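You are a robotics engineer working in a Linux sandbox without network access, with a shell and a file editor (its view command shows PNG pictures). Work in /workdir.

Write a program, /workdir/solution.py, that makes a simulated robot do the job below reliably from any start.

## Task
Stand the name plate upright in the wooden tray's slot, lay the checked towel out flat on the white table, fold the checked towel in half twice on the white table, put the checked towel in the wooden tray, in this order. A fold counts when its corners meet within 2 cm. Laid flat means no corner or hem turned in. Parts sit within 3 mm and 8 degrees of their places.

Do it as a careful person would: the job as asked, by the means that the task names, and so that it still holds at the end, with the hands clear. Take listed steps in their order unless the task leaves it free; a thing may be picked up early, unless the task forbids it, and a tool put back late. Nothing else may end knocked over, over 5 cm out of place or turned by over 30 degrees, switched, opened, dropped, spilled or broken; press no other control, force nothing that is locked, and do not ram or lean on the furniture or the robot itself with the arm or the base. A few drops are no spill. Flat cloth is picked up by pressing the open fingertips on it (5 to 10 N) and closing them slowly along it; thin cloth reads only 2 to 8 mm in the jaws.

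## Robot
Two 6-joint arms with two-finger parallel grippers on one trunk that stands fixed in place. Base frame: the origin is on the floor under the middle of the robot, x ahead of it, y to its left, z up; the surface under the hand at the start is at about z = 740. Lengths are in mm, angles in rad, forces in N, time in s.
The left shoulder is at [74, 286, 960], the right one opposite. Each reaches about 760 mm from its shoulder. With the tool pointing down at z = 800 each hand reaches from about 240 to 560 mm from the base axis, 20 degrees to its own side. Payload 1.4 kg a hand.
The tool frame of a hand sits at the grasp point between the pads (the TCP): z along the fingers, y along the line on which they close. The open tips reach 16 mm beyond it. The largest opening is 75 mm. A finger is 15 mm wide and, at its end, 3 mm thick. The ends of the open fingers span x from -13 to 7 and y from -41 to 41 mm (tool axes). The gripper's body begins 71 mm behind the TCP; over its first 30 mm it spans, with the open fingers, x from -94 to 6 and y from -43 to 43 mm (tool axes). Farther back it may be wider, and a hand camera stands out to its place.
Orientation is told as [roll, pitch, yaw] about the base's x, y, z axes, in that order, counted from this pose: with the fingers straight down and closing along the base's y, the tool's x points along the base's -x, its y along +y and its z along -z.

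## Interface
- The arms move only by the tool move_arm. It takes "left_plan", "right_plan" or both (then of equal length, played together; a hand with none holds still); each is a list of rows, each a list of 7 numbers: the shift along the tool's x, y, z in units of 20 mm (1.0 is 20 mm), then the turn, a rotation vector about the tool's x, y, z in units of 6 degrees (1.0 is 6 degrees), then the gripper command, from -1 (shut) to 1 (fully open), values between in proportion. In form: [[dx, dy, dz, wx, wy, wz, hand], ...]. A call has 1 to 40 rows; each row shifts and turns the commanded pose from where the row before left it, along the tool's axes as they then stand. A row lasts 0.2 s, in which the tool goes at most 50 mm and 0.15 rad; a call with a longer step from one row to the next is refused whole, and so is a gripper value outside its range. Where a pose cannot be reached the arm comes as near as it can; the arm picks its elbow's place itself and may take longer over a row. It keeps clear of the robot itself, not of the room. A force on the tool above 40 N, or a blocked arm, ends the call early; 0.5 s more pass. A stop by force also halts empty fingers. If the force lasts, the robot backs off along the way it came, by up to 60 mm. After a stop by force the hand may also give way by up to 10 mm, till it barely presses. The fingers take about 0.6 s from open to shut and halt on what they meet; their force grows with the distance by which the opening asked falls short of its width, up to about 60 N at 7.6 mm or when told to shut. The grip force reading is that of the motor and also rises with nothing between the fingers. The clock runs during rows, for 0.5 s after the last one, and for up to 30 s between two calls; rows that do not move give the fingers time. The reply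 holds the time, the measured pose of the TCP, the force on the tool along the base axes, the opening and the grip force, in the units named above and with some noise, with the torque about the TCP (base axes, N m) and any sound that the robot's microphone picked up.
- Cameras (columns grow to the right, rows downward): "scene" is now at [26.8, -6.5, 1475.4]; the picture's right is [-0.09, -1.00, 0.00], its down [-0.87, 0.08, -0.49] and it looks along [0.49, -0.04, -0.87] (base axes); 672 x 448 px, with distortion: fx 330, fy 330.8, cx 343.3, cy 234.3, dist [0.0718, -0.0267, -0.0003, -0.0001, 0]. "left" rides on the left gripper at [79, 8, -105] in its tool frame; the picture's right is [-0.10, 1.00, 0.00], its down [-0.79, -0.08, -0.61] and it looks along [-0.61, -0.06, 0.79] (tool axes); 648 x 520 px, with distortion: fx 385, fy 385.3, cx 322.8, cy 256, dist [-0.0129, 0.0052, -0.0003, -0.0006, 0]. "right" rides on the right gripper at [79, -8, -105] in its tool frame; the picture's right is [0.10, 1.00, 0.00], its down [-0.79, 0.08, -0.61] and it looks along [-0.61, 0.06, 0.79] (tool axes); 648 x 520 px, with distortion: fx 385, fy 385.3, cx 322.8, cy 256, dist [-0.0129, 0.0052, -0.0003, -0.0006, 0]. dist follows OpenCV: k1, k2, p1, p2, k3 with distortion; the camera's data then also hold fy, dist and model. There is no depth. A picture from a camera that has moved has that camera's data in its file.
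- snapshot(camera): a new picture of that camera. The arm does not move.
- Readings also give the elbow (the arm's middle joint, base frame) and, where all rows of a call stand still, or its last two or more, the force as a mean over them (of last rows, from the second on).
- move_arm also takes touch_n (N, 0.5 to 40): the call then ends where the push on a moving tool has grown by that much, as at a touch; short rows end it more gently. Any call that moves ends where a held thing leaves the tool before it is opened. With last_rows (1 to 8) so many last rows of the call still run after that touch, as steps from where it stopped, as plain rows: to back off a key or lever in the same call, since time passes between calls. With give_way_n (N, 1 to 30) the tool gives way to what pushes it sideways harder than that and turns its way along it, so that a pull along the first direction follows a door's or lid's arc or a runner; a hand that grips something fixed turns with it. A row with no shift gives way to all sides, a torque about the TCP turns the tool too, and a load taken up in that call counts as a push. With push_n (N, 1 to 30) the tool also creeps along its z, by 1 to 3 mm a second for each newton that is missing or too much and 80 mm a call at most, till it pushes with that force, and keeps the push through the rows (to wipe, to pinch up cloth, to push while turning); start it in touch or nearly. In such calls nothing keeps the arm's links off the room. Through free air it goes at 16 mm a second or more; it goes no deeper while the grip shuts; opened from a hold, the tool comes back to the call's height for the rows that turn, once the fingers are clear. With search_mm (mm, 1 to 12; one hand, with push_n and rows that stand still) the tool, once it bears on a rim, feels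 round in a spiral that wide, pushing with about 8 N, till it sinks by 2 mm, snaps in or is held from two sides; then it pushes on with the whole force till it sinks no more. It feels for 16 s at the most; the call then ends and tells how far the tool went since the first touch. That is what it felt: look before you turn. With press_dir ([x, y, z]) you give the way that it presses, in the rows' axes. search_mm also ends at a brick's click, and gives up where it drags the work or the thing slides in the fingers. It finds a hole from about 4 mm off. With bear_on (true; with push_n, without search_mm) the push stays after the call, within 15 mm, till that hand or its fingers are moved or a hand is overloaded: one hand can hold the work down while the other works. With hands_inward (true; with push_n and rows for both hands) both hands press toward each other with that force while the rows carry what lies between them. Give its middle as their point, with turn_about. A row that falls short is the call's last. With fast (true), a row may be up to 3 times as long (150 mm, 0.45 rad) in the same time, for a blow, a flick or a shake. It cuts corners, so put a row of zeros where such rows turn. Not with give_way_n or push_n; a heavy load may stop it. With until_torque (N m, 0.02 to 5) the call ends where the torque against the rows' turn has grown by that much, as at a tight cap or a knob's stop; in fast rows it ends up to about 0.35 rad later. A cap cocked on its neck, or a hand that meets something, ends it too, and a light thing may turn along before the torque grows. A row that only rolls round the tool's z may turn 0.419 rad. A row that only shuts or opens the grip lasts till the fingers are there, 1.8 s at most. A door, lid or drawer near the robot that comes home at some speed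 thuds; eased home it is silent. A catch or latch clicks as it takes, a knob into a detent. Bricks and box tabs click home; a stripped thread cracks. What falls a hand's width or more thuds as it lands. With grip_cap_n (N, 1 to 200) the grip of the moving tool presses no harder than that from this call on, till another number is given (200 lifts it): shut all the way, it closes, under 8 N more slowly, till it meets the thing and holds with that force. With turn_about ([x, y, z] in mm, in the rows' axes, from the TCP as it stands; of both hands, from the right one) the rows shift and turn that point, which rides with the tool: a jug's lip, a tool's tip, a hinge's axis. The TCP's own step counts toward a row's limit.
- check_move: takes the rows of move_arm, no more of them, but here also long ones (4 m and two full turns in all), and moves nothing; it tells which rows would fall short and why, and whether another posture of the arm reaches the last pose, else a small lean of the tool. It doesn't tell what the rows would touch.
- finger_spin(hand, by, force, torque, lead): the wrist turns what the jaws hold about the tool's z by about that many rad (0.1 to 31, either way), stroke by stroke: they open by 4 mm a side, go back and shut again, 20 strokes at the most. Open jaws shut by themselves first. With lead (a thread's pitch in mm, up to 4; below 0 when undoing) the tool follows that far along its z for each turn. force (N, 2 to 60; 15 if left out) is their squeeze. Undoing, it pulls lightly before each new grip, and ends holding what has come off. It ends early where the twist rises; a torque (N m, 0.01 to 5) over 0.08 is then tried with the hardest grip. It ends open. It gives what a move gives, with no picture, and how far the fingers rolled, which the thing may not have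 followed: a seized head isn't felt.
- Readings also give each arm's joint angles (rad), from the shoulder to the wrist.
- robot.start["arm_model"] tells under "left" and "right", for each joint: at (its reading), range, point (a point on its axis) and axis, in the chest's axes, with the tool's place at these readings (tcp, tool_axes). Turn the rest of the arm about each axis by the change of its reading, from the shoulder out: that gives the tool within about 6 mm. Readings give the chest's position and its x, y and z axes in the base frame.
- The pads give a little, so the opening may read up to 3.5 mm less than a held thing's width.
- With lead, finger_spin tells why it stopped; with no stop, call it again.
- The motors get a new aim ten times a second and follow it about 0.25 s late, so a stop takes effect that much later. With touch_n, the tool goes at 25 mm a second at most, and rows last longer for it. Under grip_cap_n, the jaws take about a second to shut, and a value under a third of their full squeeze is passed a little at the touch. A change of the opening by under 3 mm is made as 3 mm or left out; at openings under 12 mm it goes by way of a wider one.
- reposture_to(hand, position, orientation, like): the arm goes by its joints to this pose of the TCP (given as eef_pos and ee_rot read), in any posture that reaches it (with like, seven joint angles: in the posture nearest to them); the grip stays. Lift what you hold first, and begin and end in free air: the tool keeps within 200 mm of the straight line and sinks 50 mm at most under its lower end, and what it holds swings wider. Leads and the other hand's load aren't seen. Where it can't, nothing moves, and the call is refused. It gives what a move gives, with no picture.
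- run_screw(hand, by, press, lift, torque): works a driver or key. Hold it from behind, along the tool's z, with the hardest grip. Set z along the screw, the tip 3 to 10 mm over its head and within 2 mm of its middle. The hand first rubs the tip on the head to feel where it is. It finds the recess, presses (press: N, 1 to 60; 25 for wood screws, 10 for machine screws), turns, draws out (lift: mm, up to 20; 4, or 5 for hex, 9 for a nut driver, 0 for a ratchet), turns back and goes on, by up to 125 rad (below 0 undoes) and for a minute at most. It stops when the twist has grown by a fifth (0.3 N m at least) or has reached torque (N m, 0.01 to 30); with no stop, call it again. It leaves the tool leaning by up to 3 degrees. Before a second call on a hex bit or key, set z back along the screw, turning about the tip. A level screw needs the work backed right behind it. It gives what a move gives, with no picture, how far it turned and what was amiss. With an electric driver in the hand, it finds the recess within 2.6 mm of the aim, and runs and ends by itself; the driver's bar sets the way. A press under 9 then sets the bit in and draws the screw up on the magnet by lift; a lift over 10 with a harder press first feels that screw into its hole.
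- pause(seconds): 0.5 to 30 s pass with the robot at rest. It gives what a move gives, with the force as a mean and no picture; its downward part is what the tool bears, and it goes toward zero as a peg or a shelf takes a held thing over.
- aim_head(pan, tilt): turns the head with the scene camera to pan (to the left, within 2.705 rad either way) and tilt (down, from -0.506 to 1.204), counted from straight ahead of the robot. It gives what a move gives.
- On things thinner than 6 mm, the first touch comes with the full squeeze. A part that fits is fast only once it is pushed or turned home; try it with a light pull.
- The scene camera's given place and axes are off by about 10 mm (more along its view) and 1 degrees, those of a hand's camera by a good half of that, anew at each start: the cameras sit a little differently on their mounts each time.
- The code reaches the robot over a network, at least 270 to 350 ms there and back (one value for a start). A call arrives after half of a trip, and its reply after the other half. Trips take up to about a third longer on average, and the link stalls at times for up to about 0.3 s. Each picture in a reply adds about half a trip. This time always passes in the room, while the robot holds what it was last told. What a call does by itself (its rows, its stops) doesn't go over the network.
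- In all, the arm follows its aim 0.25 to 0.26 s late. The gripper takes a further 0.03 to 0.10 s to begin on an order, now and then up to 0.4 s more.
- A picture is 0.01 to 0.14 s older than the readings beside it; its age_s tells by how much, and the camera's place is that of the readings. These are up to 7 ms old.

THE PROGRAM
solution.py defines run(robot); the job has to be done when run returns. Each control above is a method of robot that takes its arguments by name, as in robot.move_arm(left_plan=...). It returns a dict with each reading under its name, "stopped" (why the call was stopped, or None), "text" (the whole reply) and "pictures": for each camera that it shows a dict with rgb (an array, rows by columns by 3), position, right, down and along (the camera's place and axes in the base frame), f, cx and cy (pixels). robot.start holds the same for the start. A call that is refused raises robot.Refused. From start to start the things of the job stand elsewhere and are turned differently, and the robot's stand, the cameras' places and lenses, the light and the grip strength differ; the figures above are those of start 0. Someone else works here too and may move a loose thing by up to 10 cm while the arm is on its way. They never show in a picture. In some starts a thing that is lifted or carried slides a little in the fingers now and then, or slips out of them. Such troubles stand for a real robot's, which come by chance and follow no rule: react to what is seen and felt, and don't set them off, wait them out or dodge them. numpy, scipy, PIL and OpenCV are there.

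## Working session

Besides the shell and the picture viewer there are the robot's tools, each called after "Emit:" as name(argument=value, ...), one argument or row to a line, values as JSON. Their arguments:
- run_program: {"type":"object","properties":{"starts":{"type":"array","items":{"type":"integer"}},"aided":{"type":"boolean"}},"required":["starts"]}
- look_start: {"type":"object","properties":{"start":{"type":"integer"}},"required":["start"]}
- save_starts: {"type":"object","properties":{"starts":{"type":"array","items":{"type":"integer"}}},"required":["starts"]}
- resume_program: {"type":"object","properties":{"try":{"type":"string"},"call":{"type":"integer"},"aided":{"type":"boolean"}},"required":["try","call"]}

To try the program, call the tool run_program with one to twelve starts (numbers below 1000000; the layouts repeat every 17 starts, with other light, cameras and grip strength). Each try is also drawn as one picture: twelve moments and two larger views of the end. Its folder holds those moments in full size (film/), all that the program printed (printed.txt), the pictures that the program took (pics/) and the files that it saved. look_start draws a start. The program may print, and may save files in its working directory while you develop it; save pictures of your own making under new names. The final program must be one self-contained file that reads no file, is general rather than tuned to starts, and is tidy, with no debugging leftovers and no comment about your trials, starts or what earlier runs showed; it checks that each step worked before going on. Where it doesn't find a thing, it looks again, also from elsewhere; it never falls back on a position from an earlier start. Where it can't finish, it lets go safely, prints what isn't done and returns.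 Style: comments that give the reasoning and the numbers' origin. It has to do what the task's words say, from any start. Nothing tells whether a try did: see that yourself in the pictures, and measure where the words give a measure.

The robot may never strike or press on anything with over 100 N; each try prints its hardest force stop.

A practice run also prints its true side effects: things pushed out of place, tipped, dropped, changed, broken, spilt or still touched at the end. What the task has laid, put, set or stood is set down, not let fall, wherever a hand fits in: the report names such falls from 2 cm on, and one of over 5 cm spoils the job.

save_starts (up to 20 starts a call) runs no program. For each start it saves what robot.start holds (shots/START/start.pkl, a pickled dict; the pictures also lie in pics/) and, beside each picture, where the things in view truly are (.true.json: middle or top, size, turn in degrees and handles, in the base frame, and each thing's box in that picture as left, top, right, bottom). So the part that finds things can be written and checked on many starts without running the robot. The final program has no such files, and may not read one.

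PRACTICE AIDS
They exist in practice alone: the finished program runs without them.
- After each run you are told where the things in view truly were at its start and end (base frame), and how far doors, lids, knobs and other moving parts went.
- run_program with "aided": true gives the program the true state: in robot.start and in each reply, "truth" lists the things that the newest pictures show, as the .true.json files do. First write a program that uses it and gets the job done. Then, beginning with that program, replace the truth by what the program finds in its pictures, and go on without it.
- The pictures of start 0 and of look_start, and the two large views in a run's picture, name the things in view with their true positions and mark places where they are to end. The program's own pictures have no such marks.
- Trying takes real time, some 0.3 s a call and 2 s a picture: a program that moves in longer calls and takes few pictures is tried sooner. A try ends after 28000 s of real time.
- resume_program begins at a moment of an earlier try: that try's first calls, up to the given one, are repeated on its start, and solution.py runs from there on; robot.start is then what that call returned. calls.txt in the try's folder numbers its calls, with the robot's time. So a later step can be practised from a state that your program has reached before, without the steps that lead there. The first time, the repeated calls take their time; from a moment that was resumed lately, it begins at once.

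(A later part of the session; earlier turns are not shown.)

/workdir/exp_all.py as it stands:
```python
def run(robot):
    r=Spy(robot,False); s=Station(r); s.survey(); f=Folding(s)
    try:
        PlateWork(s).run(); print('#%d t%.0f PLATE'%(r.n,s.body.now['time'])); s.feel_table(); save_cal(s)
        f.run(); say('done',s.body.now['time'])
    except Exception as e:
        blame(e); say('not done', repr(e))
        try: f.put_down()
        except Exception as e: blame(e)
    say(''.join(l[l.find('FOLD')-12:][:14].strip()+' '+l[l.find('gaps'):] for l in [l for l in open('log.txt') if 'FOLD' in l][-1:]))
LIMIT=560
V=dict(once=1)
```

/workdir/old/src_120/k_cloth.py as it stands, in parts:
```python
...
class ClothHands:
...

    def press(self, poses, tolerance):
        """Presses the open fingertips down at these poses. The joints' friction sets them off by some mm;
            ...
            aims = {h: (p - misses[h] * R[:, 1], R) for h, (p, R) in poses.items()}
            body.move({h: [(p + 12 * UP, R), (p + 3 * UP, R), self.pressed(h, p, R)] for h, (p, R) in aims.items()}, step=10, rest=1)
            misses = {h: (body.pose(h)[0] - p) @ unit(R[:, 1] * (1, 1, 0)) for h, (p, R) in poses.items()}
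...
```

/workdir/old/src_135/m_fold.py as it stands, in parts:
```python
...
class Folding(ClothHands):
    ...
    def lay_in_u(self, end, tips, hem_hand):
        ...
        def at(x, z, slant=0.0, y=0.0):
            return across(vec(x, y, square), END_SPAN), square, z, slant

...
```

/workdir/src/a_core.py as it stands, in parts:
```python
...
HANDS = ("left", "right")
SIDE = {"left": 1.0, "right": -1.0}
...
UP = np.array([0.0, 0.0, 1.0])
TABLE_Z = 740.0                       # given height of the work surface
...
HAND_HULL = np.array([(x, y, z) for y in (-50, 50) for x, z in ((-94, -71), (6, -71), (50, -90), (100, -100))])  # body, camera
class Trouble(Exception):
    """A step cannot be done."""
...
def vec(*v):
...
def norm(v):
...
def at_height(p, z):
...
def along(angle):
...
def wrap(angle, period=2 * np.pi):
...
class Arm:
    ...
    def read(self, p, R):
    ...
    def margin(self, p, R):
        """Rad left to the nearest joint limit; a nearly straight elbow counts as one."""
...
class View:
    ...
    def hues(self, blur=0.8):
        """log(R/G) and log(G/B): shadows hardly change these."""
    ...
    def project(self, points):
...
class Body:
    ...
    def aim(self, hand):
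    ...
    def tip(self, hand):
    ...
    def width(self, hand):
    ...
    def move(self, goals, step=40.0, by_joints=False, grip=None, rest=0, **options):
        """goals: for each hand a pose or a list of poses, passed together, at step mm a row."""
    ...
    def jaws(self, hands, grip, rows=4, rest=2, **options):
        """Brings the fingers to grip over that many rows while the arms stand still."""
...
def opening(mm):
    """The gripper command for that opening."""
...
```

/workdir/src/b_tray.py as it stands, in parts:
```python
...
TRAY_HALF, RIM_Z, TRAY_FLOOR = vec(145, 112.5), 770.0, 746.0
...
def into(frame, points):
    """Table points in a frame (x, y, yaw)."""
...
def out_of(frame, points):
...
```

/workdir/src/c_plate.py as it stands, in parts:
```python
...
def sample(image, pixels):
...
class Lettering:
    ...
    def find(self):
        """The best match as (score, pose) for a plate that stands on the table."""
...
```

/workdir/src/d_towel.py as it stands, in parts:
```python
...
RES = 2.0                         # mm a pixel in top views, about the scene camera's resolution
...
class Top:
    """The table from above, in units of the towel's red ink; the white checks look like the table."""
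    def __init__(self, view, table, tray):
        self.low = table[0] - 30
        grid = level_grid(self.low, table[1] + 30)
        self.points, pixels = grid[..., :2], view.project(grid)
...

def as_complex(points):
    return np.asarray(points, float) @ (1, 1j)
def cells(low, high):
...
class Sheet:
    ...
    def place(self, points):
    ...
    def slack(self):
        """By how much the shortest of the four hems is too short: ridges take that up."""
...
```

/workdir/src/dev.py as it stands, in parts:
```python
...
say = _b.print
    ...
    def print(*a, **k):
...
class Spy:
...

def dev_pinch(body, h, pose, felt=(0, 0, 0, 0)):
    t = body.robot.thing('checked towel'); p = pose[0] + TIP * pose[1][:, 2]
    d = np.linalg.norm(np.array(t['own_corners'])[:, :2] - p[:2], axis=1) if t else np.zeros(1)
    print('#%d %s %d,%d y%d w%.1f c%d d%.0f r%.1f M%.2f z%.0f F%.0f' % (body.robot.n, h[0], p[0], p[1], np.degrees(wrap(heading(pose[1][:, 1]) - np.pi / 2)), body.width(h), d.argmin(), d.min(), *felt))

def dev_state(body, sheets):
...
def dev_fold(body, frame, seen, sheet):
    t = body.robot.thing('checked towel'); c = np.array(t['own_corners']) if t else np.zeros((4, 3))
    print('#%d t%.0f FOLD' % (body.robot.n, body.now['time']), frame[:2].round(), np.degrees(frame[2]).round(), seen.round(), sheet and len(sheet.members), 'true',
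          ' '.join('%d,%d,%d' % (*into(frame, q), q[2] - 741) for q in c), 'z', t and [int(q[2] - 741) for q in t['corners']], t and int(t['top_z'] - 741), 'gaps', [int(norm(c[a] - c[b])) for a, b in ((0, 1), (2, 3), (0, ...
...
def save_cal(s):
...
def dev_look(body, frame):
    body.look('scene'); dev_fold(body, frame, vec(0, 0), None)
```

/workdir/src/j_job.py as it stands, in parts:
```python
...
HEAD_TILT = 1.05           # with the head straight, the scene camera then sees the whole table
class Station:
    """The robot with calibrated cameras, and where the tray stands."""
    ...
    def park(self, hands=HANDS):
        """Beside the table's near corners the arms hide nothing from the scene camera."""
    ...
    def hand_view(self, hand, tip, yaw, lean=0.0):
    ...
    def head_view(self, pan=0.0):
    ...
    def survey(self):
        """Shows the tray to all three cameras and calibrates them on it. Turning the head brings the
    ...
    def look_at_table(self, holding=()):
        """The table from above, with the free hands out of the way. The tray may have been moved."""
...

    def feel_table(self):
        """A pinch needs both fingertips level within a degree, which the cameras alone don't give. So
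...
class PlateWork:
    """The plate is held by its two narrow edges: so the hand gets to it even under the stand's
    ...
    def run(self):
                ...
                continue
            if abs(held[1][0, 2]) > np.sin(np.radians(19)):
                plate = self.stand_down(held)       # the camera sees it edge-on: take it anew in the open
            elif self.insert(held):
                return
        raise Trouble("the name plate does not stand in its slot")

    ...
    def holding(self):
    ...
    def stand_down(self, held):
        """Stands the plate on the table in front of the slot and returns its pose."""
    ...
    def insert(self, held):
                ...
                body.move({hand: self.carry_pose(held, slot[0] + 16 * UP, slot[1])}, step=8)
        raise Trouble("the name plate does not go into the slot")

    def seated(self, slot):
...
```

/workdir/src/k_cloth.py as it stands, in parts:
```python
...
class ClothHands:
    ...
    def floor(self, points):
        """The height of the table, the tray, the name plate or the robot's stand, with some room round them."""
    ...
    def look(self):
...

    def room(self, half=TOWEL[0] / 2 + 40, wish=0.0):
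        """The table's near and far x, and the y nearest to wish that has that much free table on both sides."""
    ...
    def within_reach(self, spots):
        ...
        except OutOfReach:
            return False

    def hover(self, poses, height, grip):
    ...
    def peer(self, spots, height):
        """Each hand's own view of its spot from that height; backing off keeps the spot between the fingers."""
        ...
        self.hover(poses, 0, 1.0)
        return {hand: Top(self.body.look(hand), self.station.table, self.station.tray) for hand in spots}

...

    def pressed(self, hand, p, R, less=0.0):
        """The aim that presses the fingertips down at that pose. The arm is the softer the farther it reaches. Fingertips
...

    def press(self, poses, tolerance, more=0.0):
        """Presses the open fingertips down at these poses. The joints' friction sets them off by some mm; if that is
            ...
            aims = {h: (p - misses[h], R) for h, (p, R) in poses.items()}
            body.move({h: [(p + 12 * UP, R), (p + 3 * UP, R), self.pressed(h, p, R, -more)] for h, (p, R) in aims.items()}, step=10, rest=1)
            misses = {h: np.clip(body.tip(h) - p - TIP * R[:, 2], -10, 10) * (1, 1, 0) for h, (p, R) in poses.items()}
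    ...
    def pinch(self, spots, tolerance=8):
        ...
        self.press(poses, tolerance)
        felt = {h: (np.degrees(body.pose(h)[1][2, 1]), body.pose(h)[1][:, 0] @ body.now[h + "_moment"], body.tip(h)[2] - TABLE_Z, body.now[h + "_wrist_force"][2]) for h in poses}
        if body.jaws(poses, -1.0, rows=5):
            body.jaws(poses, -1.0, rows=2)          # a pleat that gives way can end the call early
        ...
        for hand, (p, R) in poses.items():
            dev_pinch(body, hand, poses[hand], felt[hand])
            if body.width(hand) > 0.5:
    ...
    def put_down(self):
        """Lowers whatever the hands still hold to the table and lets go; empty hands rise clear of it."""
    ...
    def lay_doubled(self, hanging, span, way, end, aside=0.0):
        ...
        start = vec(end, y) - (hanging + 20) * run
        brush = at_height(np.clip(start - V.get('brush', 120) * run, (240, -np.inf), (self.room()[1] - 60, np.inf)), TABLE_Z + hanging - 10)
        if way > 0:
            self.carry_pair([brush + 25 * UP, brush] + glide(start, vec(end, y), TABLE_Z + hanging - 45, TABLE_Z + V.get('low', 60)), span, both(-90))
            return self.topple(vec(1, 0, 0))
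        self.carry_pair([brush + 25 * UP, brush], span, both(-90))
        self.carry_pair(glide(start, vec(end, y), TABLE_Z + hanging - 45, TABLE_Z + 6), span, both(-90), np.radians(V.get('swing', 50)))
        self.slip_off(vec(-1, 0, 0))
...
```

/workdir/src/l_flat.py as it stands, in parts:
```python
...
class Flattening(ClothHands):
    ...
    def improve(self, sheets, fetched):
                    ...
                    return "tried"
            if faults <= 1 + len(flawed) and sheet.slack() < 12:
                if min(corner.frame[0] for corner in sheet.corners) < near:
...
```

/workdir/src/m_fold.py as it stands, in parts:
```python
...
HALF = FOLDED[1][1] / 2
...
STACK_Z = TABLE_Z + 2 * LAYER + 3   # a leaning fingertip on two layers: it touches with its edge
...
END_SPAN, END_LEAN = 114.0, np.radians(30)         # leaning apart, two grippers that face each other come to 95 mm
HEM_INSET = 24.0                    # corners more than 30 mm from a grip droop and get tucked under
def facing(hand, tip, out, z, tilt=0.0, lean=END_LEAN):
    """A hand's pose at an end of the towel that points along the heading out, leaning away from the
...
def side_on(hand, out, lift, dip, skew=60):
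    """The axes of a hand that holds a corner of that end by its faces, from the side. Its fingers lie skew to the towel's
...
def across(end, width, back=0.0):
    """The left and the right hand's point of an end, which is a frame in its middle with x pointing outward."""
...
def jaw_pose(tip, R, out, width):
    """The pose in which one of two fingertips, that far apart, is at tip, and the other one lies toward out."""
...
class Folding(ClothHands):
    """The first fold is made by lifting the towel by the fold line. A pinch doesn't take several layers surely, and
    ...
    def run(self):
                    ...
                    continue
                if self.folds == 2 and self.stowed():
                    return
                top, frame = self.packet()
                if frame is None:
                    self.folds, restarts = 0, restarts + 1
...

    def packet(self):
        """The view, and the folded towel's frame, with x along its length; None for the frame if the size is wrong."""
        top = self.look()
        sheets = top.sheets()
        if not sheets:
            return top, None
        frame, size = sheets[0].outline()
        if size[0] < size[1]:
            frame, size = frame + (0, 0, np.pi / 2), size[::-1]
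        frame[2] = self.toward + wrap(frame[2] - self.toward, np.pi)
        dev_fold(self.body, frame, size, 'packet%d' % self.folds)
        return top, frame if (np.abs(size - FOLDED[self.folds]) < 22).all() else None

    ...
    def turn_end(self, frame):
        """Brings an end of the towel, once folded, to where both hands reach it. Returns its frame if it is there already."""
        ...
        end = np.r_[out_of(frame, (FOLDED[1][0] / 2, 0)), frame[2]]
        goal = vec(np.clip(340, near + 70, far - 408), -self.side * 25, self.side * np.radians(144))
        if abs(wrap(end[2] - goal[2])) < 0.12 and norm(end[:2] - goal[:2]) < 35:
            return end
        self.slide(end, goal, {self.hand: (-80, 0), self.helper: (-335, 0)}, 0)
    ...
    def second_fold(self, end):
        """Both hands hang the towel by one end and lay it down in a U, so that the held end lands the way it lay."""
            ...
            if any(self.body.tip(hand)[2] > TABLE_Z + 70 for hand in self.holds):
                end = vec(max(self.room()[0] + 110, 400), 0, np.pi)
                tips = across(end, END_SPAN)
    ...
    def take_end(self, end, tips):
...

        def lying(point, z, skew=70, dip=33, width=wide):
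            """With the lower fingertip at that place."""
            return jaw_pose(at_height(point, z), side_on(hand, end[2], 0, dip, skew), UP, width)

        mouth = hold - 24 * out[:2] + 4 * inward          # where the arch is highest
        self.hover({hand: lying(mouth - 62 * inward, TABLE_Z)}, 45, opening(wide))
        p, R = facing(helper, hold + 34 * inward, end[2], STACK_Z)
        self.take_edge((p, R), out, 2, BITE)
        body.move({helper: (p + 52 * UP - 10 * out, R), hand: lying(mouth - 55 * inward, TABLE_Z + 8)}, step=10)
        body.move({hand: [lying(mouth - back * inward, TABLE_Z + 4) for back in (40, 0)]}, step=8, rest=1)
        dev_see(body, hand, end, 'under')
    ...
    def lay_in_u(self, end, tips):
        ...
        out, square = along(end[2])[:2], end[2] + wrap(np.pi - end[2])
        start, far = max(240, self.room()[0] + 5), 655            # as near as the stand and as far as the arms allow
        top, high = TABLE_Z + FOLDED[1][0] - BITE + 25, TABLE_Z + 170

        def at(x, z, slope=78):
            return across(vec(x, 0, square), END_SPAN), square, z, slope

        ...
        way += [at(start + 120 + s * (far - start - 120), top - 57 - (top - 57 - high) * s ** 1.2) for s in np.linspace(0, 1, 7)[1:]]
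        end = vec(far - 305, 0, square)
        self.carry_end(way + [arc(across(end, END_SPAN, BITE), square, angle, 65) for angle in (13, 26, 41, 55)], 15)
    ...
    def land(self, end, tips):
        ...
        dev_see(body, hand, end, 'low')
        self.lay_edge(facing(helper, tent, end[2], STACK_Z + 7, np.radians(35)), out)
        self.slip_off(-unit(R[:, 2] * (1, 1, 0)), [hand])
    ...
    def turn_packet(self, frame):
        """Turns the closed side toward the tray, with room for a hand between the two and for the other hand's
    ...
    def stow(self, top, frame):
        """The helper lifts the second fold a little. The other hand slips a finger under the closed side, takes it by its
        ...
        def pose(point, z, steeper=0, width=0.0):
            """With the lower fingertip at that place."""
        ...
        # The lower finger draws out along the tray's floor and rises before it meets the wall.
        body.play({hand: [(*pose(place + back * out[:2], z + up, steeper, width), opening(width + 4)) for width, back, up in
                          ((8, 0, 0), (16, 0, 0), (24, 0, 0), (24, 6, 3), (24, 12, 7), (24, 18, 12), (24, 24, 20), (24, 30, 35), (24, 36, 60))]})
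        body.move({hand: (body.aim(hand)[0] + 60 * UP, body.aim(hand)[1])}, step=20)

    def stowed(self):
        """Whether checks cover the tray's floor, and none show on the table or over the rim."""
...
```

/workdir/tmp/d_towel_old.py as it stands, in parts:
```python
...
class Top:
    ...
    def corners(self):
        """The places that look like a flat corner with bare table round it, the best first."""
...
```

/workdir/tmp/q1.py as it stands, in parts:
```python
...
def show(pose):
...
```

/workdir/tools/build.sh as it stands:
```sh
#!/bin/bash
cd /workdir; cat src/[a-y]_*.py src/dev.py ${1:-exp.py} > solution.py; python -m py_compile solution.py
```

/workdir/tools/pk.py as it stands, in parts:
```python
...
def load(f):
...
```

```bash
cd /workdir && cat > tmp/it.py <<'EOF'
import sys; sys.path.insert(0,'tools')
from off import *
ims=[]
for run,i,ns in (('140',5,(65,125)),('135',5,(47,)),('057',1,None),('057',3,None),('057',7,None),('057',10,None)):
    b,vs,t=tried(run,i)
    sc=[n for n in vs if vs[n].camera=='scene']
    for n in ns or sc[-1:]:
        if n not in vs: n=min(sc,key=lambda m:abs(m-n))
        v=vs[n]; g=cells((-85,-70),(86,71))*2.0
        pts=np.concatenate([out_of(t,g),np.full(g.shape[:2]+(1,),TRAY_FLOOR+8)],-1); px=v.project(pts)
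        red,yel=(sample(h,px) for h in v.hues(0.5))
        inside=(np.abs(g)<TRAY_HALF-10).all(-1)
        top=Top(v,b.table,t)
        print(run,i,n,'red',np.percentile(red[inside],(5,25,50,75,95))*100,'yel',np.percentile(yel[inside],(5,25,50,75,95))*100,'r-y',np.percentile((red-yel)[inside],(5,25,50,75,85,95))*100, top.cloth.any())
        rgb=np.dstack([sample(v.rgb[...,k].astype(np.float32),px) for k in (2,1,0)])
        ims.append(np.vstack([rgb,np.dstack([np.clip((red-yel+0.5)*170,0,255)]*3)])[::-1,::-1].astype(np.uint8))
cv2.imwrite('tmp/it.png',cv2.resize(np.hstack(ims),None,fx=1.5,fy=1.5))
EOF
python tmp/it.py; grep -n "def sample" -A6 src/*.py; grep -n "PLATE_HALF =" src/*.py
```

```text
140 5 65 red [41.5 43.5 44.8 45.8 47. ] yel [55.  58.5 61.  62.8 65. ] r-y [-19.4 -17.3 -16.  -14.5 -13.8 -12.6] True
140 5 125 red [16.5 30.7 40.4 45.6 82.2] yel [19.5 22.3 24.8 56.  63.4] r-y [-18.2 -13.6   0.1  14.5  25.3  56.2] False
135 5 47 red [16.7 29.7 40.2 45.4 77.8] yel [19.7 22.4 25.  55.9 63.6] r-y [-18.4 -13.2  -0.3  13.4  23.1  52.2] False
057 1 236 red [38.9 41.1 42.5 43.6 44.9] yel [49.5 52.8 54.4 55.9 58.1] r-y [-14.9 -12.9 -11.9 -11.  -10.4  -9.4] True
057 3 216 red [41.9 44.4 46.3 47.6 49.2] yel [49.2 52.9 55.9 58.2 60.9] r-y [-13.5 -11.1  -9.6  -8.   -7.2  -5.8] True
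057 7 210 red [44.1 46.5 48.  49.3 51. ] yel [52.1 54.6 56.5 58.4 61.8] r-y [-12.8 -10.2  -8.7  -7.2  -6.5  -5.2] True
src/c_plate.py:18:def sample(image, pixels):
src/c_plate.py-19-    pixels = np.asarray(pixels, np.float32)
src/c_plate.py-20-    flat = pixels.reshape(-1, pixels.shape[-2], 2)
src/c_plate.py-21-    return cv2.remap(image, flat[..., 0], flat[..., 1], cv2.INTER_LINEAR,
src/c_plate.py-22-                     borderMode=cv2.BORDER_REPLICATE).reshape(pixels.shape[:-1])
src/c_plate.py-23-
src/c_plate.py-24-
src/c_plate.py:6:PLATE_HALF = vec(28, 4, 28)Traceback (most recent call last):
  File "/workdir/tmp/it.py", line 5, in <module>
    b,vs,t=tried(run,i)
           ~~~~~^^^^^^^
  File "/workdir/tools/off.py", line 32, in tried
    b=body(i); d=f'/workdir/runs/{run}_start{i}'; t,b.mount,e,*rest=pickle.load(open(d+'/cal.pkl','rb')); b.table=rest[0] if rest else None
                                                                                ~~~~^^^^^^^^^^^^^^^^^^^
FileNotFoundError: [Errno 2] No such file or directory: '/workdir/runs/057_start10/cal.pkl'
```

View /workdir/tmp/it.png

```text
The path /workdir/tmp/it.png does not exist. Please provide a valid path.
```

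```bash
cd /workdir && python - <<'EOF'
import re
def sub(f,a,b,n=1):
    s=open(f).read(); assert s.count(a)>=1,(f,a); open(f,'w').write(s.replace(a,b) if n==0 else s.replace(a,b,n))
# Top keeps its view; in_tray
sub('src/d_towel.py',"        self.low = table[0] - 30\n","        self.view, self.low = view, table[0] - 30\n")
sub('src/d_towel.py','''def as_complex(points):''','''def reds_in_tray(view, tray):
    """The area of red checks, in mm2, that shows inside the tray and round its rim. Their
    log(R/G) exceeds log(G/B) by 0.55; on the wood it falls short by 0.1."""
    places = cells((-95, -75), (96, 76)) * RES
    red, yellow = view.hues(0.5)
    points = out_of(tray, places)
    reds = sample(red - yellow, view.project(np.dstack([points, np.full(points.shape[:2], RIM_Z - 8)]))) > 0.3
    inside = (np.abs(places) < TRAY_HALF + 4).all(-1)
    return (reds & inside).sum() * RES ** 2, (reds & ~inside).sum() * RES ** 2


def as_complex(points):''')
sub('src/m_fold.py','''                if self.folds == 2 and self.stowed():
                    return
                top, frame = self.packet()
''','''                top = self.look()
                if self.folds == 2 and self.stowed(top):
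                    return
                frame = self.packet(top)
''')
sub('src/m_fold.py','''    def packet(self):
        """The view, and the folded towel's frame, with x along its length; None for the frame if the size is wrong."""
        top = self.look()
        sheets = top.sheets()
        if not sheets:
            return top, None
''','''    def packet(self, top):
        """The folded towel's frame, with x along its length; None if its size is wrong."""
        sheets = top.sheets()
        if not sheets:
            return None
''')
sub('src/m_fold.py',"        return top, frame if (np.abs","        return frame if (np.abs")
s=open('src/m_fold.py').read(); s=s[:s.index('    def stowed(self):')]+'''    def stowed(self, top):
        """A quarter of the folded towel's top is red, of which about 7000 mm2 show."""
        inside, outside = reds_in_tray(top.view, self.station.tray)
        dev_fold(self.body, self.station.tray, vec(inside, outside), 'stowed?')
        return inside > 3500 and outside < 400 and not top.cloth.any()
'''
open('src/m_fold.py','w').write(s)
sub('src/k_cloth.py','''    def room(self,''','''    def look_from(self, hand):
        return Top(self.body.look(hand), self.station.table, self.station.tray)

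    def room(self,''')
sub('src/k_cloth.py',"return {hand: Top(self.body.look(hand), self.station.table, self.station.tray) for hand in spots}","return {hand: self.look_from(hand) for hand in spots}")
sub('src/k_cloth.py',"V.get('brush', 120)","120"); sub('src/k_cloth.py',"V.get('low', 60)","60"); sub('src/k_cloth.py',"V.get('swing', 50)","50")
sub('src/k_cloth.py','''    def pressed(self, hand, p, R, less=0.0):''','''    def pressed(self, hand, p, R, less=0.0):''')
sub('src/k_cloth.py',"def press(self, poses, tolerance, more=0.0):","def press(self, poses, tolerance):")
sub('src/k_cloth.py',"self.pressed(h, p, R, -more)]","self.pressed(h, p, R)]")
sub('src/k_cloth.py','''        felt = {h: (np.degrees(body.pose(h)[1][2, 1]), body.pose(h)[1][:, 0] @ body.now[h + "_moment"], body.tip(h)[2] - TABLE_Z, body.now[h + "_wrist_force"][2]) for h in poses}
''','')
sub('src/k_cloth.py',"dev_pinch(body, hand, poses[hand], felt[hand])","dev_pinch(body, hand, poses[hand])")
# look elsewhere
sub('src/j_job.py','''    def feel_table(self):''','''    def find_towel(self):
        """From above; failing that with the head turned to either side, and by each hand's camera along the stand's edge."""
        top = self.look_at_table()
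        for pan in (0.6, -0.6):
            if not top.cloth.any():
                top = Top(self.head_view(pan), self.table, self.tray)
                self.robot.aim_head(pan=0.0, tilt=HEAD_TILT)
        for hand in HANDS:
            if not top.cloth.any():
                view = self.hand_view(hand, vec(300, SIDE[hand] * 200, 980), -SIDE[hand] * 90)
                top = top if view is None else Top(view, self.table, self.tray)
                self.park()
        if not top.cloth.any():
            raise Trouble("the towel is not to be seen on the table")
        return top

    def feel_table(self):''')
sub('src/l_flat.py','''            top = self.look()
            sheets = top.sheets()
            dev_state(self.body, sheets)
            try:
                if not top.cloth.any():
                    raise Lost
                if sheets and''','''            top = self.station.find_towel()
            sheets = top.sheets()
            dev_state(self.body, sheets)
            try:
                if sheets and''')
sub('src/l_flat.py',"            if faults <= 1 + len(flawed) and sheet.slack() < 12:","            if faults <= 1 + len(flawed) and sheet.slack() < 12 and abs(np.sin(sheet.corners[0].frame[2])) > 0.7:")
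# plate: never leave it in the hand
sub('src/j_job.py','''            if abs(held[1][0, 2]) > np.sin(np.radians(19)):
                plate = self.stand_down(held)       # the camera sees it edge-on: take it anew in the open
            elif self.insert(held):
                return
''','''            try:
                # If the camera sees it edge-on, it is taken anew in the open.
                if abs(held[1][0, 2]) < np.sin(np.radians(19)) and self.insert(held):
                    return
            finally:
                if self.holding():
                    plate = self.stand_down(held)
''')
sub('src/j_job.py','''        raise Trouble("the name plate does not go into the slot")
''','''        return False
''')
open('src/n_main.py','w').write('''

# ---------------------------------------------------------------- the job

STEPS = ("stand the name plate in the tray's slot", "lay the towel out flat", "fold it once", "fold it again", "put it in the tray")


def run(robot):
    station, folding = Station(robot), None
    try:
        station.survey()
        PlateWork(station).run()
        folding = Folding(station)
        station.feel_table()
        folding.run()
        print("Done: the name plate stands in the slot, and the towel lies in the tray, folded twice.")
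    except Exception as trouble:        # whatever it was, the hands must not be left holding or pressing
        done = 0 if folding is None else 1 + folding.folds + (folding.folds > 0)
        print(f"Not done: {', '.join(STEPS[done:])} ({trouble!r}).")
        try:
            if folding is not None:
                folding.put_down()
            station.park()
        except (Lost, robot.Refused):
            station.body.jaws(HANDS, 1.0)
''')
sub('src/dev.py',"def dev_pinch(body, h, pose, felt=(0, 0, 0, 0)):","def dev_pinch(body, h, pose):")
sub('src/dev.py'," r%.1f M%.2f z%.0f F%.0f'","'"); sub('src/dev.py',", d.min(), *felt))",", d.min()))")
sub('src/dev.py',"sheet and len(sheet.members), 'true',","sheet, 'true',")
sub('src/dev.py','''    body.look('scene'); dev_fold(body, frame, vec(0, 0), None)''','''    body.look('scene'); dev_fold(body, frame, vec(0, 0), None)


def dev_see(body, camera, frame, tag):
    if V.get('see'):
        body.look(camera); dev_fold(body, frame, np.r_[into(frame, body.tip('right')), body.width('left') * 10, body.width('right') * 10], tag)''')
open('exp_all.py','w').write('''

_run = run
def run(robot):
    r=Spy(robot,False); feel=Station.feel_table
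    def feel_and_save(s):
        print('#%d t%.0f PLATE'%(r.n,s.body.now['time'])); feel(s); save_cal(s)
    Station.feel_table=feel_and_save
    _run(r)
    L=open('log.txt').read().split('\\n')
    say(r.last['time'], [l[:150] for l in L if 'one:' in l], [l[l.find('gaps'):] for l in L if 'FOLD' in l][-1:])
LIMIT=600
V=dict(restarts=0,see=1)
''')
EOF
cat > tools/mock.py <<'EOF'
"""kinematic dry run of the folding stage on every layout"""
import sys; sys.path.insert(0,'/workdir/tools')
from off import *
import off, traceback
G=off.__dict__
G['V']={}
for n in ('dev_fold','dev_see','dev_pinch','dev_state','blame'): G[n]=lambda *a,**k:None
G['print']=lambda *a,**k:None
import builtins; say=builtins.print
class FakeTop:
    def grain(s,p): return 0
def trial(x0,y0):
    b=body(0); st=Station.__new__(Station); st.body=b; st.near='right'; st.tray=vec(x0+285,y0-112,0); st.table=(vec(x0,y0+788-1070),vec(x0+590,y0+788))
    b.robot.n=0
    f=Folding(st); bad={}
    def play(paths,**o):
        who=[x.name+':%d'%x.lineno for x in traceback.extract_stack() if x.name not in('play','move','trial','<module>','hover','jaws')][-1]
        for h,path in paths.items():
            for p,R,g in path:
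                m=b.arm[h].margin(p,R); hull=p+HAND_HULL@R.T; c=(hull[:,2]-f.floor(hull)).min()
                if m<0.04 or c<5:
                    k=(who,h); bad[k]=tuple(np.minimum(bad.get(k,(9,999)),(round(m,2),round(c))))
            b.told[h]=path[-1][:2]; b.grip[h]=path[-1][2]
    b.play=play; b.reading=lambda h:b.told[h]; b.width=lambda h:4.0; b.now=dict(b.now)
    f.level=lambda *a:None
    f.press=lambda poses,t:b.move({h:f.pressed(h,*p) for h,p in poses.items()})
    f.match=lambda spots,top:({h:vec(0,0) for h in spots},(f.peer(spots,150),f.peer(spots,30))[1])
    class T:
        def extent(s,fr,lo,hi): return np.array([[-50,-30],[0,30.]])
    f.look_from=lambda h:T()
    def sight(end,back,slack):
        first=-f.side*(HALF-HEM_INSET); return end,out_of(end,[(0,first+f.side*END_SPAN*(h==f.helper)) for h in HANDS])
    f.sight=sight
    def step(name,fn):
        try: return fn()
        except Exception as e: bad[(name,type(e).__name__,' '.join('%s:%d'%(x.name,x.lineno) for x in traceback.extract_tb(e.__traceback__)[2:]))]=0
    st.park(); y=f.room(wish=60)[2]; x=max(x0+60,360)+80
    step('turn_end',lambda:f.turn_end(vec(x,y,-np.pi/2))); st.park()
    near,far,_=f.room(); gx=np.clip(340,near+70,far-408)
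    for dx,dy,da in ((0,0,2),)+(((15,15,5),(-15,-15,-5)) if len(sys.argv)>1 else ()):
        step('second',lambda:f.second_fold(vec(gx+dx,25+dy,np.radians(-144+da)))); st.park()
    fr=vec(454,-10,np.pi)
    for _ in range(5):
        goals=[]; sl=Folding.slide
        f.slide=lambda a,g,p,w:(goals.append(g),sl(f,a,g,p,w))
        if step('turn',lambda:f.turn_packet(fr)): break
        st.park(); fr=fr+(goals[0]-fr)*(1,1,0.8)
    step('stow',lambda:f.stow(None,fr))
    say(x0,y0,fr.round(2),{k:v and tuple(map(float,v)) for k,v in bad.items()})
for x0,y0 in ((185,-308),(285,-308),(135,-308),(185,-158),(285,-158),(235,-358),(135,-158)): trial(x0,y0)
EOF
time python tools/mock.py
```

```text
185 -308 [402.   58.5   0. ] {('lay_edge:2067', 'left'): (0.01, 79.0), ('stow:2315', 'right'): (0.82, 5.0)}
285 -308 [435.   58.5   0. ] {('lay_edge:2067', 'left'): (0.01, 79.0), ('stow:2315', 'right'): (0.29, 5.0), ('stow:2317', 'right'): (-1.0, 45.0), ('stow:2319', 'right'): (-1.0, 105.0)}
135 -308 [402.   58.5   0. ] {('second_fold:2151', 'left'): (0.68, -13.0), ('take_edge:2048', 'left'): (0.53, -78.0), ('<lambda>:26', 'left'): (0.43, -115.0), ('take_edge:2053', 'left'): (0.43, -115.0), ('lay_edge:2067', 'left'): (0.01, 79.0), ('stow:2315', 'right'): (0.81, 5.0)}
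185 -158 [402.   58.5   0. ] {('land:2249', 'right'): (0.68, -4.0), ('lay_edge:2067', 'left'): (0.01, 79.0), ('slip_off:1627', 'right'): (0.64, -2.0), ('stow:2315', 'right'): (0.93, 5.0)}
285 -158 [435.   58.5   0. ] {('carry_end:2210', 'right'): (0.26, -14.0), ('land:2249', 'right'): (0.68, -4.0), ('lay_edge:2067', 'left'): (0.01, 79.0), ('slip_off:1627', 'right'): (0.55, -31.0), ('slip_off:1630', 'right'): (0.55, -5.0), ('stow:2315', 'right'): (0.88, 5.0)}
235 -358 [402.   58.5   0. ] {('lay_edge:2067', 'left'): (0.01, 79.0), ('stow:2315', 'right'): (0.4, 5.0), ('stow:2317', 'right'): (-1.0, 85.0), ('stow:2319', 'right'): (-1.0, 105.0)}
135 -158 [402.   58.5   0. ] {('second_fold:2151', 'left'): (0.68, -13.0), ('take_edge:2048', 'left'): (0.53, -78.0), ('<lambda>:26', 'left'): (0.43, -115.0), ('take_edge:2053', 'left'): (0.43, -115.0), ('land:2249', 'right'): (0.68, -4.0), ('lay_edge:2067', 'left'): (0.01, 79.0), ('slip_off:1627', 'right'): (0.64, -2.0), ('stow:2315', 'right'): (0.86, 5.0)}
real	0m2.563s
user	0m2.693s
sys	0m0.072s
```

```bash
cd /workdir && python - <<'EOF'
def sub(f,a,b,n=1):
    s=open(f).read(); assert s.count(a)>=1,(f,a); open(f,'w').write(s.replace(a,b))
f='src/m_fold.py'
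sub(f,"STACK_Z + 7, np.radians(35))","STACK_Z + 7, np.radians(31))")
sub(f,"""        start, far = max(240, self.room()[0] + 5), 655            # as near as the stand and as far as the arms allow
""","""        near, _, y = self.room(V.get('ry', 205))
        start, far = max(240, near + 5), 655                      # as near as the stand and as far as the arms allow
""")
sub(f,"return across(vec(x, 0, square), END_SPAN)","return across(vec(x, y, square), END_SPAN)")
sub(f,"end = vec(far - 305, 0, square)","end = vec(far - 305, y, square)")
sub(f,"end = vec(max(self.room()[0] + 110, 400), 0, np.pi)","end = vec(400, self.room(205)[2], np.pi)")
sub(f,"pose(place + back * out[:2], z + up, steeper, width)","pose(place + (back * out - V.get('rx', 0.6) * up * ahead)[:2], z + up, steeper, width)")
sub(f,"body.move({hand: (body.aim(hand)[0] + 60 * UP, body.aim(hand)[1])}, step=20)","body.move({hand: (body.aim(hand)[0] + vec(-40, 0, 60), body.aim(hand)[1])}, step=20)")
EOF
python tools/mock.py; cat > tmp/sc.py <<'EOF'
import sys; sys.path.insert(0,'tools')
from off import *
b=body(0)
for x in (310,320,330,340):
  for a in (-150,-144,-138,-132):
    end=vec(x,25,np.radians(a)); out=along(end[2])
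    tent=out_of(end,(-39,55-114)); p,R=facing('left',tent+25*out[:2],end[2],STACK_Z)
    hull=p+HAND_HULL@R.T; cam=p+R@vec(79,8,-105)
    p2,R2=facing('left',across(end,195,15)[0],end[2],800,lean=np.radians(17))
    hold=out_of(end,(-63,55+58)); q=jaw_pose(at_height(hold,785),side_on('right',end[2],0,33,70),UP,42)
    print(x,a,'far corner %.0f'%out_of(end,(-437,79))[0],'hull',hull[hull[:,0].argmin()].round(),'cam',cam.round(),(p2+R2@vec(79,8,-105)).round(),'H margin %.2f'%b.arm['right'].margin(*q))
EOF
python tmp/sc.py
```

```text
185 -308 [402.   58.5   0. ] {('stow:2316', 'right'): (0.82, 5.0)}
285 -308 [435.   58.5   0. ] {('stow:2316', 'right'): (0.29, 5.0)}
135 -308 [402.   58.5   0. ] {('second_fold:2151', 'left'): (0.68, -13.0), ('take_edge:2048', 'left'): (0.53, -78.0), ('<lambda>:26', 'left'): (0.43, -115.0), ('take_edge:2053', 'left'): (0.43, -115.0), ('stow:2316', 'right'): (0.81, 5.0)}
185 -158 [402.   58.5   0. ] {('land:2250', 'right'): (0.75, -4.0), ('slip_off:1627', 'right'): (0.7, -2.0), ('stow:2316', 'right'): (0.93, 5.0)}
285 -158 [435.   58.5   0. ] {('carry_end:2210', 'right'): (0.15, -10.0), ('land:2250', 'right'): (0.75, -4.0), ('slip_off:1627', 'right'): (0.7, -2.0), ('stow:2316', 'right'): (0.88, 5.0)}
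235 -358 [402.   58.5   0. ] {('stow:2316', 'right'): (0.4, 5.0)}
135 -158 [402.   58.5   0. ] {('second_fold:2151', 'left'): (0.68, -13.0), ('take_edge:2048', 'left'): (0.53, -78.0), ('<lambda>:26', 'left'): (0.43, -115.0), ('take_edge:2053', 'left'): (0.43, -115.0), ('land:2250', 'right'): (0.75, -4.0), ('slip_off:1627', 'right'): (0.7, -2.0), ('stow:2316', 'right'): (0.86, 5.0)}
310 -150 far corner 728 hull [177. 183. 796.] cam [235. 199. 811.] [226. 217. 893.] H margin 0.55
310 -144 far corner 710 hull [161. 169. 796.] cam [217. 190. 811.] [206. 207. 893.] H margin 0.54
310 -138 far corner 688 hull [147. 152. 796.] cam [201. 179. 811.] [188. 195. 893.] H margin 0.45
310 -132 far corner 661 hull [135. 134. 796.] cam [185. 167. 811.] [171. 182. 893.] H margin -0.00
320 -150 far corner 738 hull [187. 183. 796.] cam [245. 199. 811.] [236. 217. 893.] H margin 0.55
320 -144 far corner 720 hull [171. 169. 796.] cam [227. 190. 811.] [216. 207. 893.] H margin 0.54
320 -138 far corner 698 hull [157. 152. 796.] cam [211. 179. 811.] [198. 195. 893.] H margin 0.34
320 -132 far corner 671 hull [145. 134. 796.] cam [195. 167. 811.] [181. 182. 893.] H margin -1.00
330 -150 far corner 748 hull [197. 183. 796.] cam [255. 199. 811.] [246. 217. 893.] H margin 0.55
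330 -144 far corner 730 hull [181. 169. 796.] cam [237. 190. 811.] [226. 207. 893.] H margin 0.54
330 -138 far corner 708 hull [167. 152. 796.] cam [221. 179. 811.] [208. 195. 893.] H margin 0.20
330 -132 far corner 681 hull [155. 134. 796.] cam [205. 167. 811.] [191. 182. 893.] H margin -1.00
340 -150 far corner 758 hull [207. 183. 796.] cam [265. 199. 811.] [256. 217. 893.] H margin 0.55
340 -144 far corner 740 hull [191. 169. 796.] cam [247. 190. 811.] [236. 207. 893.] H margin 0.47
340 -138 far corner 718 hull [177. 152. 796.] cam [231. 179. 811.] [218. 195. 893.] H margin -0.00
340 -132 far corner 691 hull [165. 134. 796.] cam [215. 167. 811.] [201. 182. 893.] H margin -1.00
```

```bash
cd /workdir && python - <<'EOF'
def sub(f,a,b,n=1):
    s=open(f).read(); assert s.count(a)>=1,(f,a); open(f,'w').write(s.replace(a,b))
f='src/m_fold.py'
sub(f,"V.get('ry', 205)","220"); sub(f,"self.room(205)","self.room(220)"); sub(f,"V.get('rx', 0.6)","0.6")
sub(f,"""        goal = vec(np.clip(340, near + 70, far - 408), -self.side * 25, self.side * np.radians(144))
        if abs(wrap(end[2] - goal[2])) < 0.12 and norm(end[:2] - goal[:2]) < 35:
""","""        goal = vec(np.clip(340, near + 70, far - 408), -self.side * 25, self.side * np.radians(145))
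        if np.abs((end - goal) / (22, 35, 0.11)).max() < 1:
""")
sub(f,"""        def lying(point, z, skew=70, dip=33, width=wide):
            \"\"\"With the lower fingertip at that place.\"\"\"
            return jaw_pose(at_height(point, z), side_on(hand, end[2], 0, dip, skew), UP, width)

        mouth = hold - 24 * out[:2] + 4 * inward          # where the arch is highest
        self.hover({hand: lying(mouth - 62 * inward, TABLE_Z)}, 45, opening(wide))
""","""        def lying(point, z, skew, dip=33, width=wide):
            \"\"\"With the lower fingertip at that place.\"\"\"
            return jaw_pose(at_height(point, z), side_on(hand, end[2], 0, dip, skew), UP, width)

        mouth = hold - 24 * out[:2] + 4 * inward          # where the arch is highest
        skew = next((s for s in (70, 65, 60) if body.arm[hand].margin(*lying(mouth - 62 * inward, TABLE_Z + 8, s)) > 0.2), 55)
        self.hover({hand: lying(mouth - 62 * inward, TABLE_Z, skew)}, 45, opening(wide))
""")
sub(f,"lying(mouth - 55 * inward, TABLE_Z + 8)}","lying(mouth - 55 * inward, TABLE_Z + 8, skew)}")
sub(f,"lying(mouth - back * inward, TABLE_Z + 4) for","lying(mouth - back * inward, TABLE_Z + 4, skew) for")
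EOF
sed -i 's/for dx,dy,da in ((0,0,2),)+(((15,15,5),(-15,-15,-5))/for dx,dy,da in ((0,0,2),)+(((20,-30,5),(20,30,5),(-15,-15,-5))/' tools/mock.py; python tools/mock.py 1 | cut -c1-700
```

```text
185 -308 [402.   58.5   0. ] {('stow:2317', 'right'): (0.82, 5.0)}
285 -308 [435.   58.5   0. ] {('stow:2317', 'right'): (0.29, 5.0)}
135 -308 [402.   58.5   0. ] {('second_fold:2151', 'left'): (0.66, -13.0), ('take_edge:2048', 'left'): (0.53, -78.0), ('<lambda>:26', 'left'): (0.41, -115.0), ('take_edge:2053', 'left'): (0.41, -115.0), ('stow:2317', 'right'): (0.81, 5.0)}
185 -158 [402.   58.5   0. ] {('slip_off:1627', 'right'): (0.73, 4.0), ('take_end:2188', 'right'): (0.62, 3.0), ('take_end:2182', 'right'): (0.55, 1.0), ('stow:2317', 'right'): (0.93, 5.0)}
285 -158 [435.   58.5   0. ] {('slip_off:1627', 'right'): (0.73, 4.0), ('take_end:2179', 'right'): (0.35, -4.0), ('take_end:2188', 'right'): (0.62, 3.0), ('take_end:2182', 'right'): (0.54, 1.0), ('stow:2317', 'right'): (0.88, 5.0)}
235 -358 [402.   58.5   0. ] {('stow:2317', 'right'): (0.4, 5.0)}
135 -158 [402.   58.5   0. ] {('second_fold:2151', 'left'): (0.66, -13.0), ('take_edge:2048', 'left'): (0.53, -78.0), ('<lambda>:26', 'left'): (0.41, -115.0), ('take_edge:2053', 'left'): (0.41, -115.0), ('slip_off:1627', 'right'): (0.73, 4.0), ('take_end:2188', 'right'): (0.62, 3.0), ('take_end:2182', 'right'): (0.55, 1.0), ('stow:2317', 'right'): (0.86, 5.0)}
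```

```bash
cd /workdir && tools/build.sh exp_all.py && python -c "import solution" && python -m pyflakes solution.py 2>/dev/null | head
```

```text
(no output)
```

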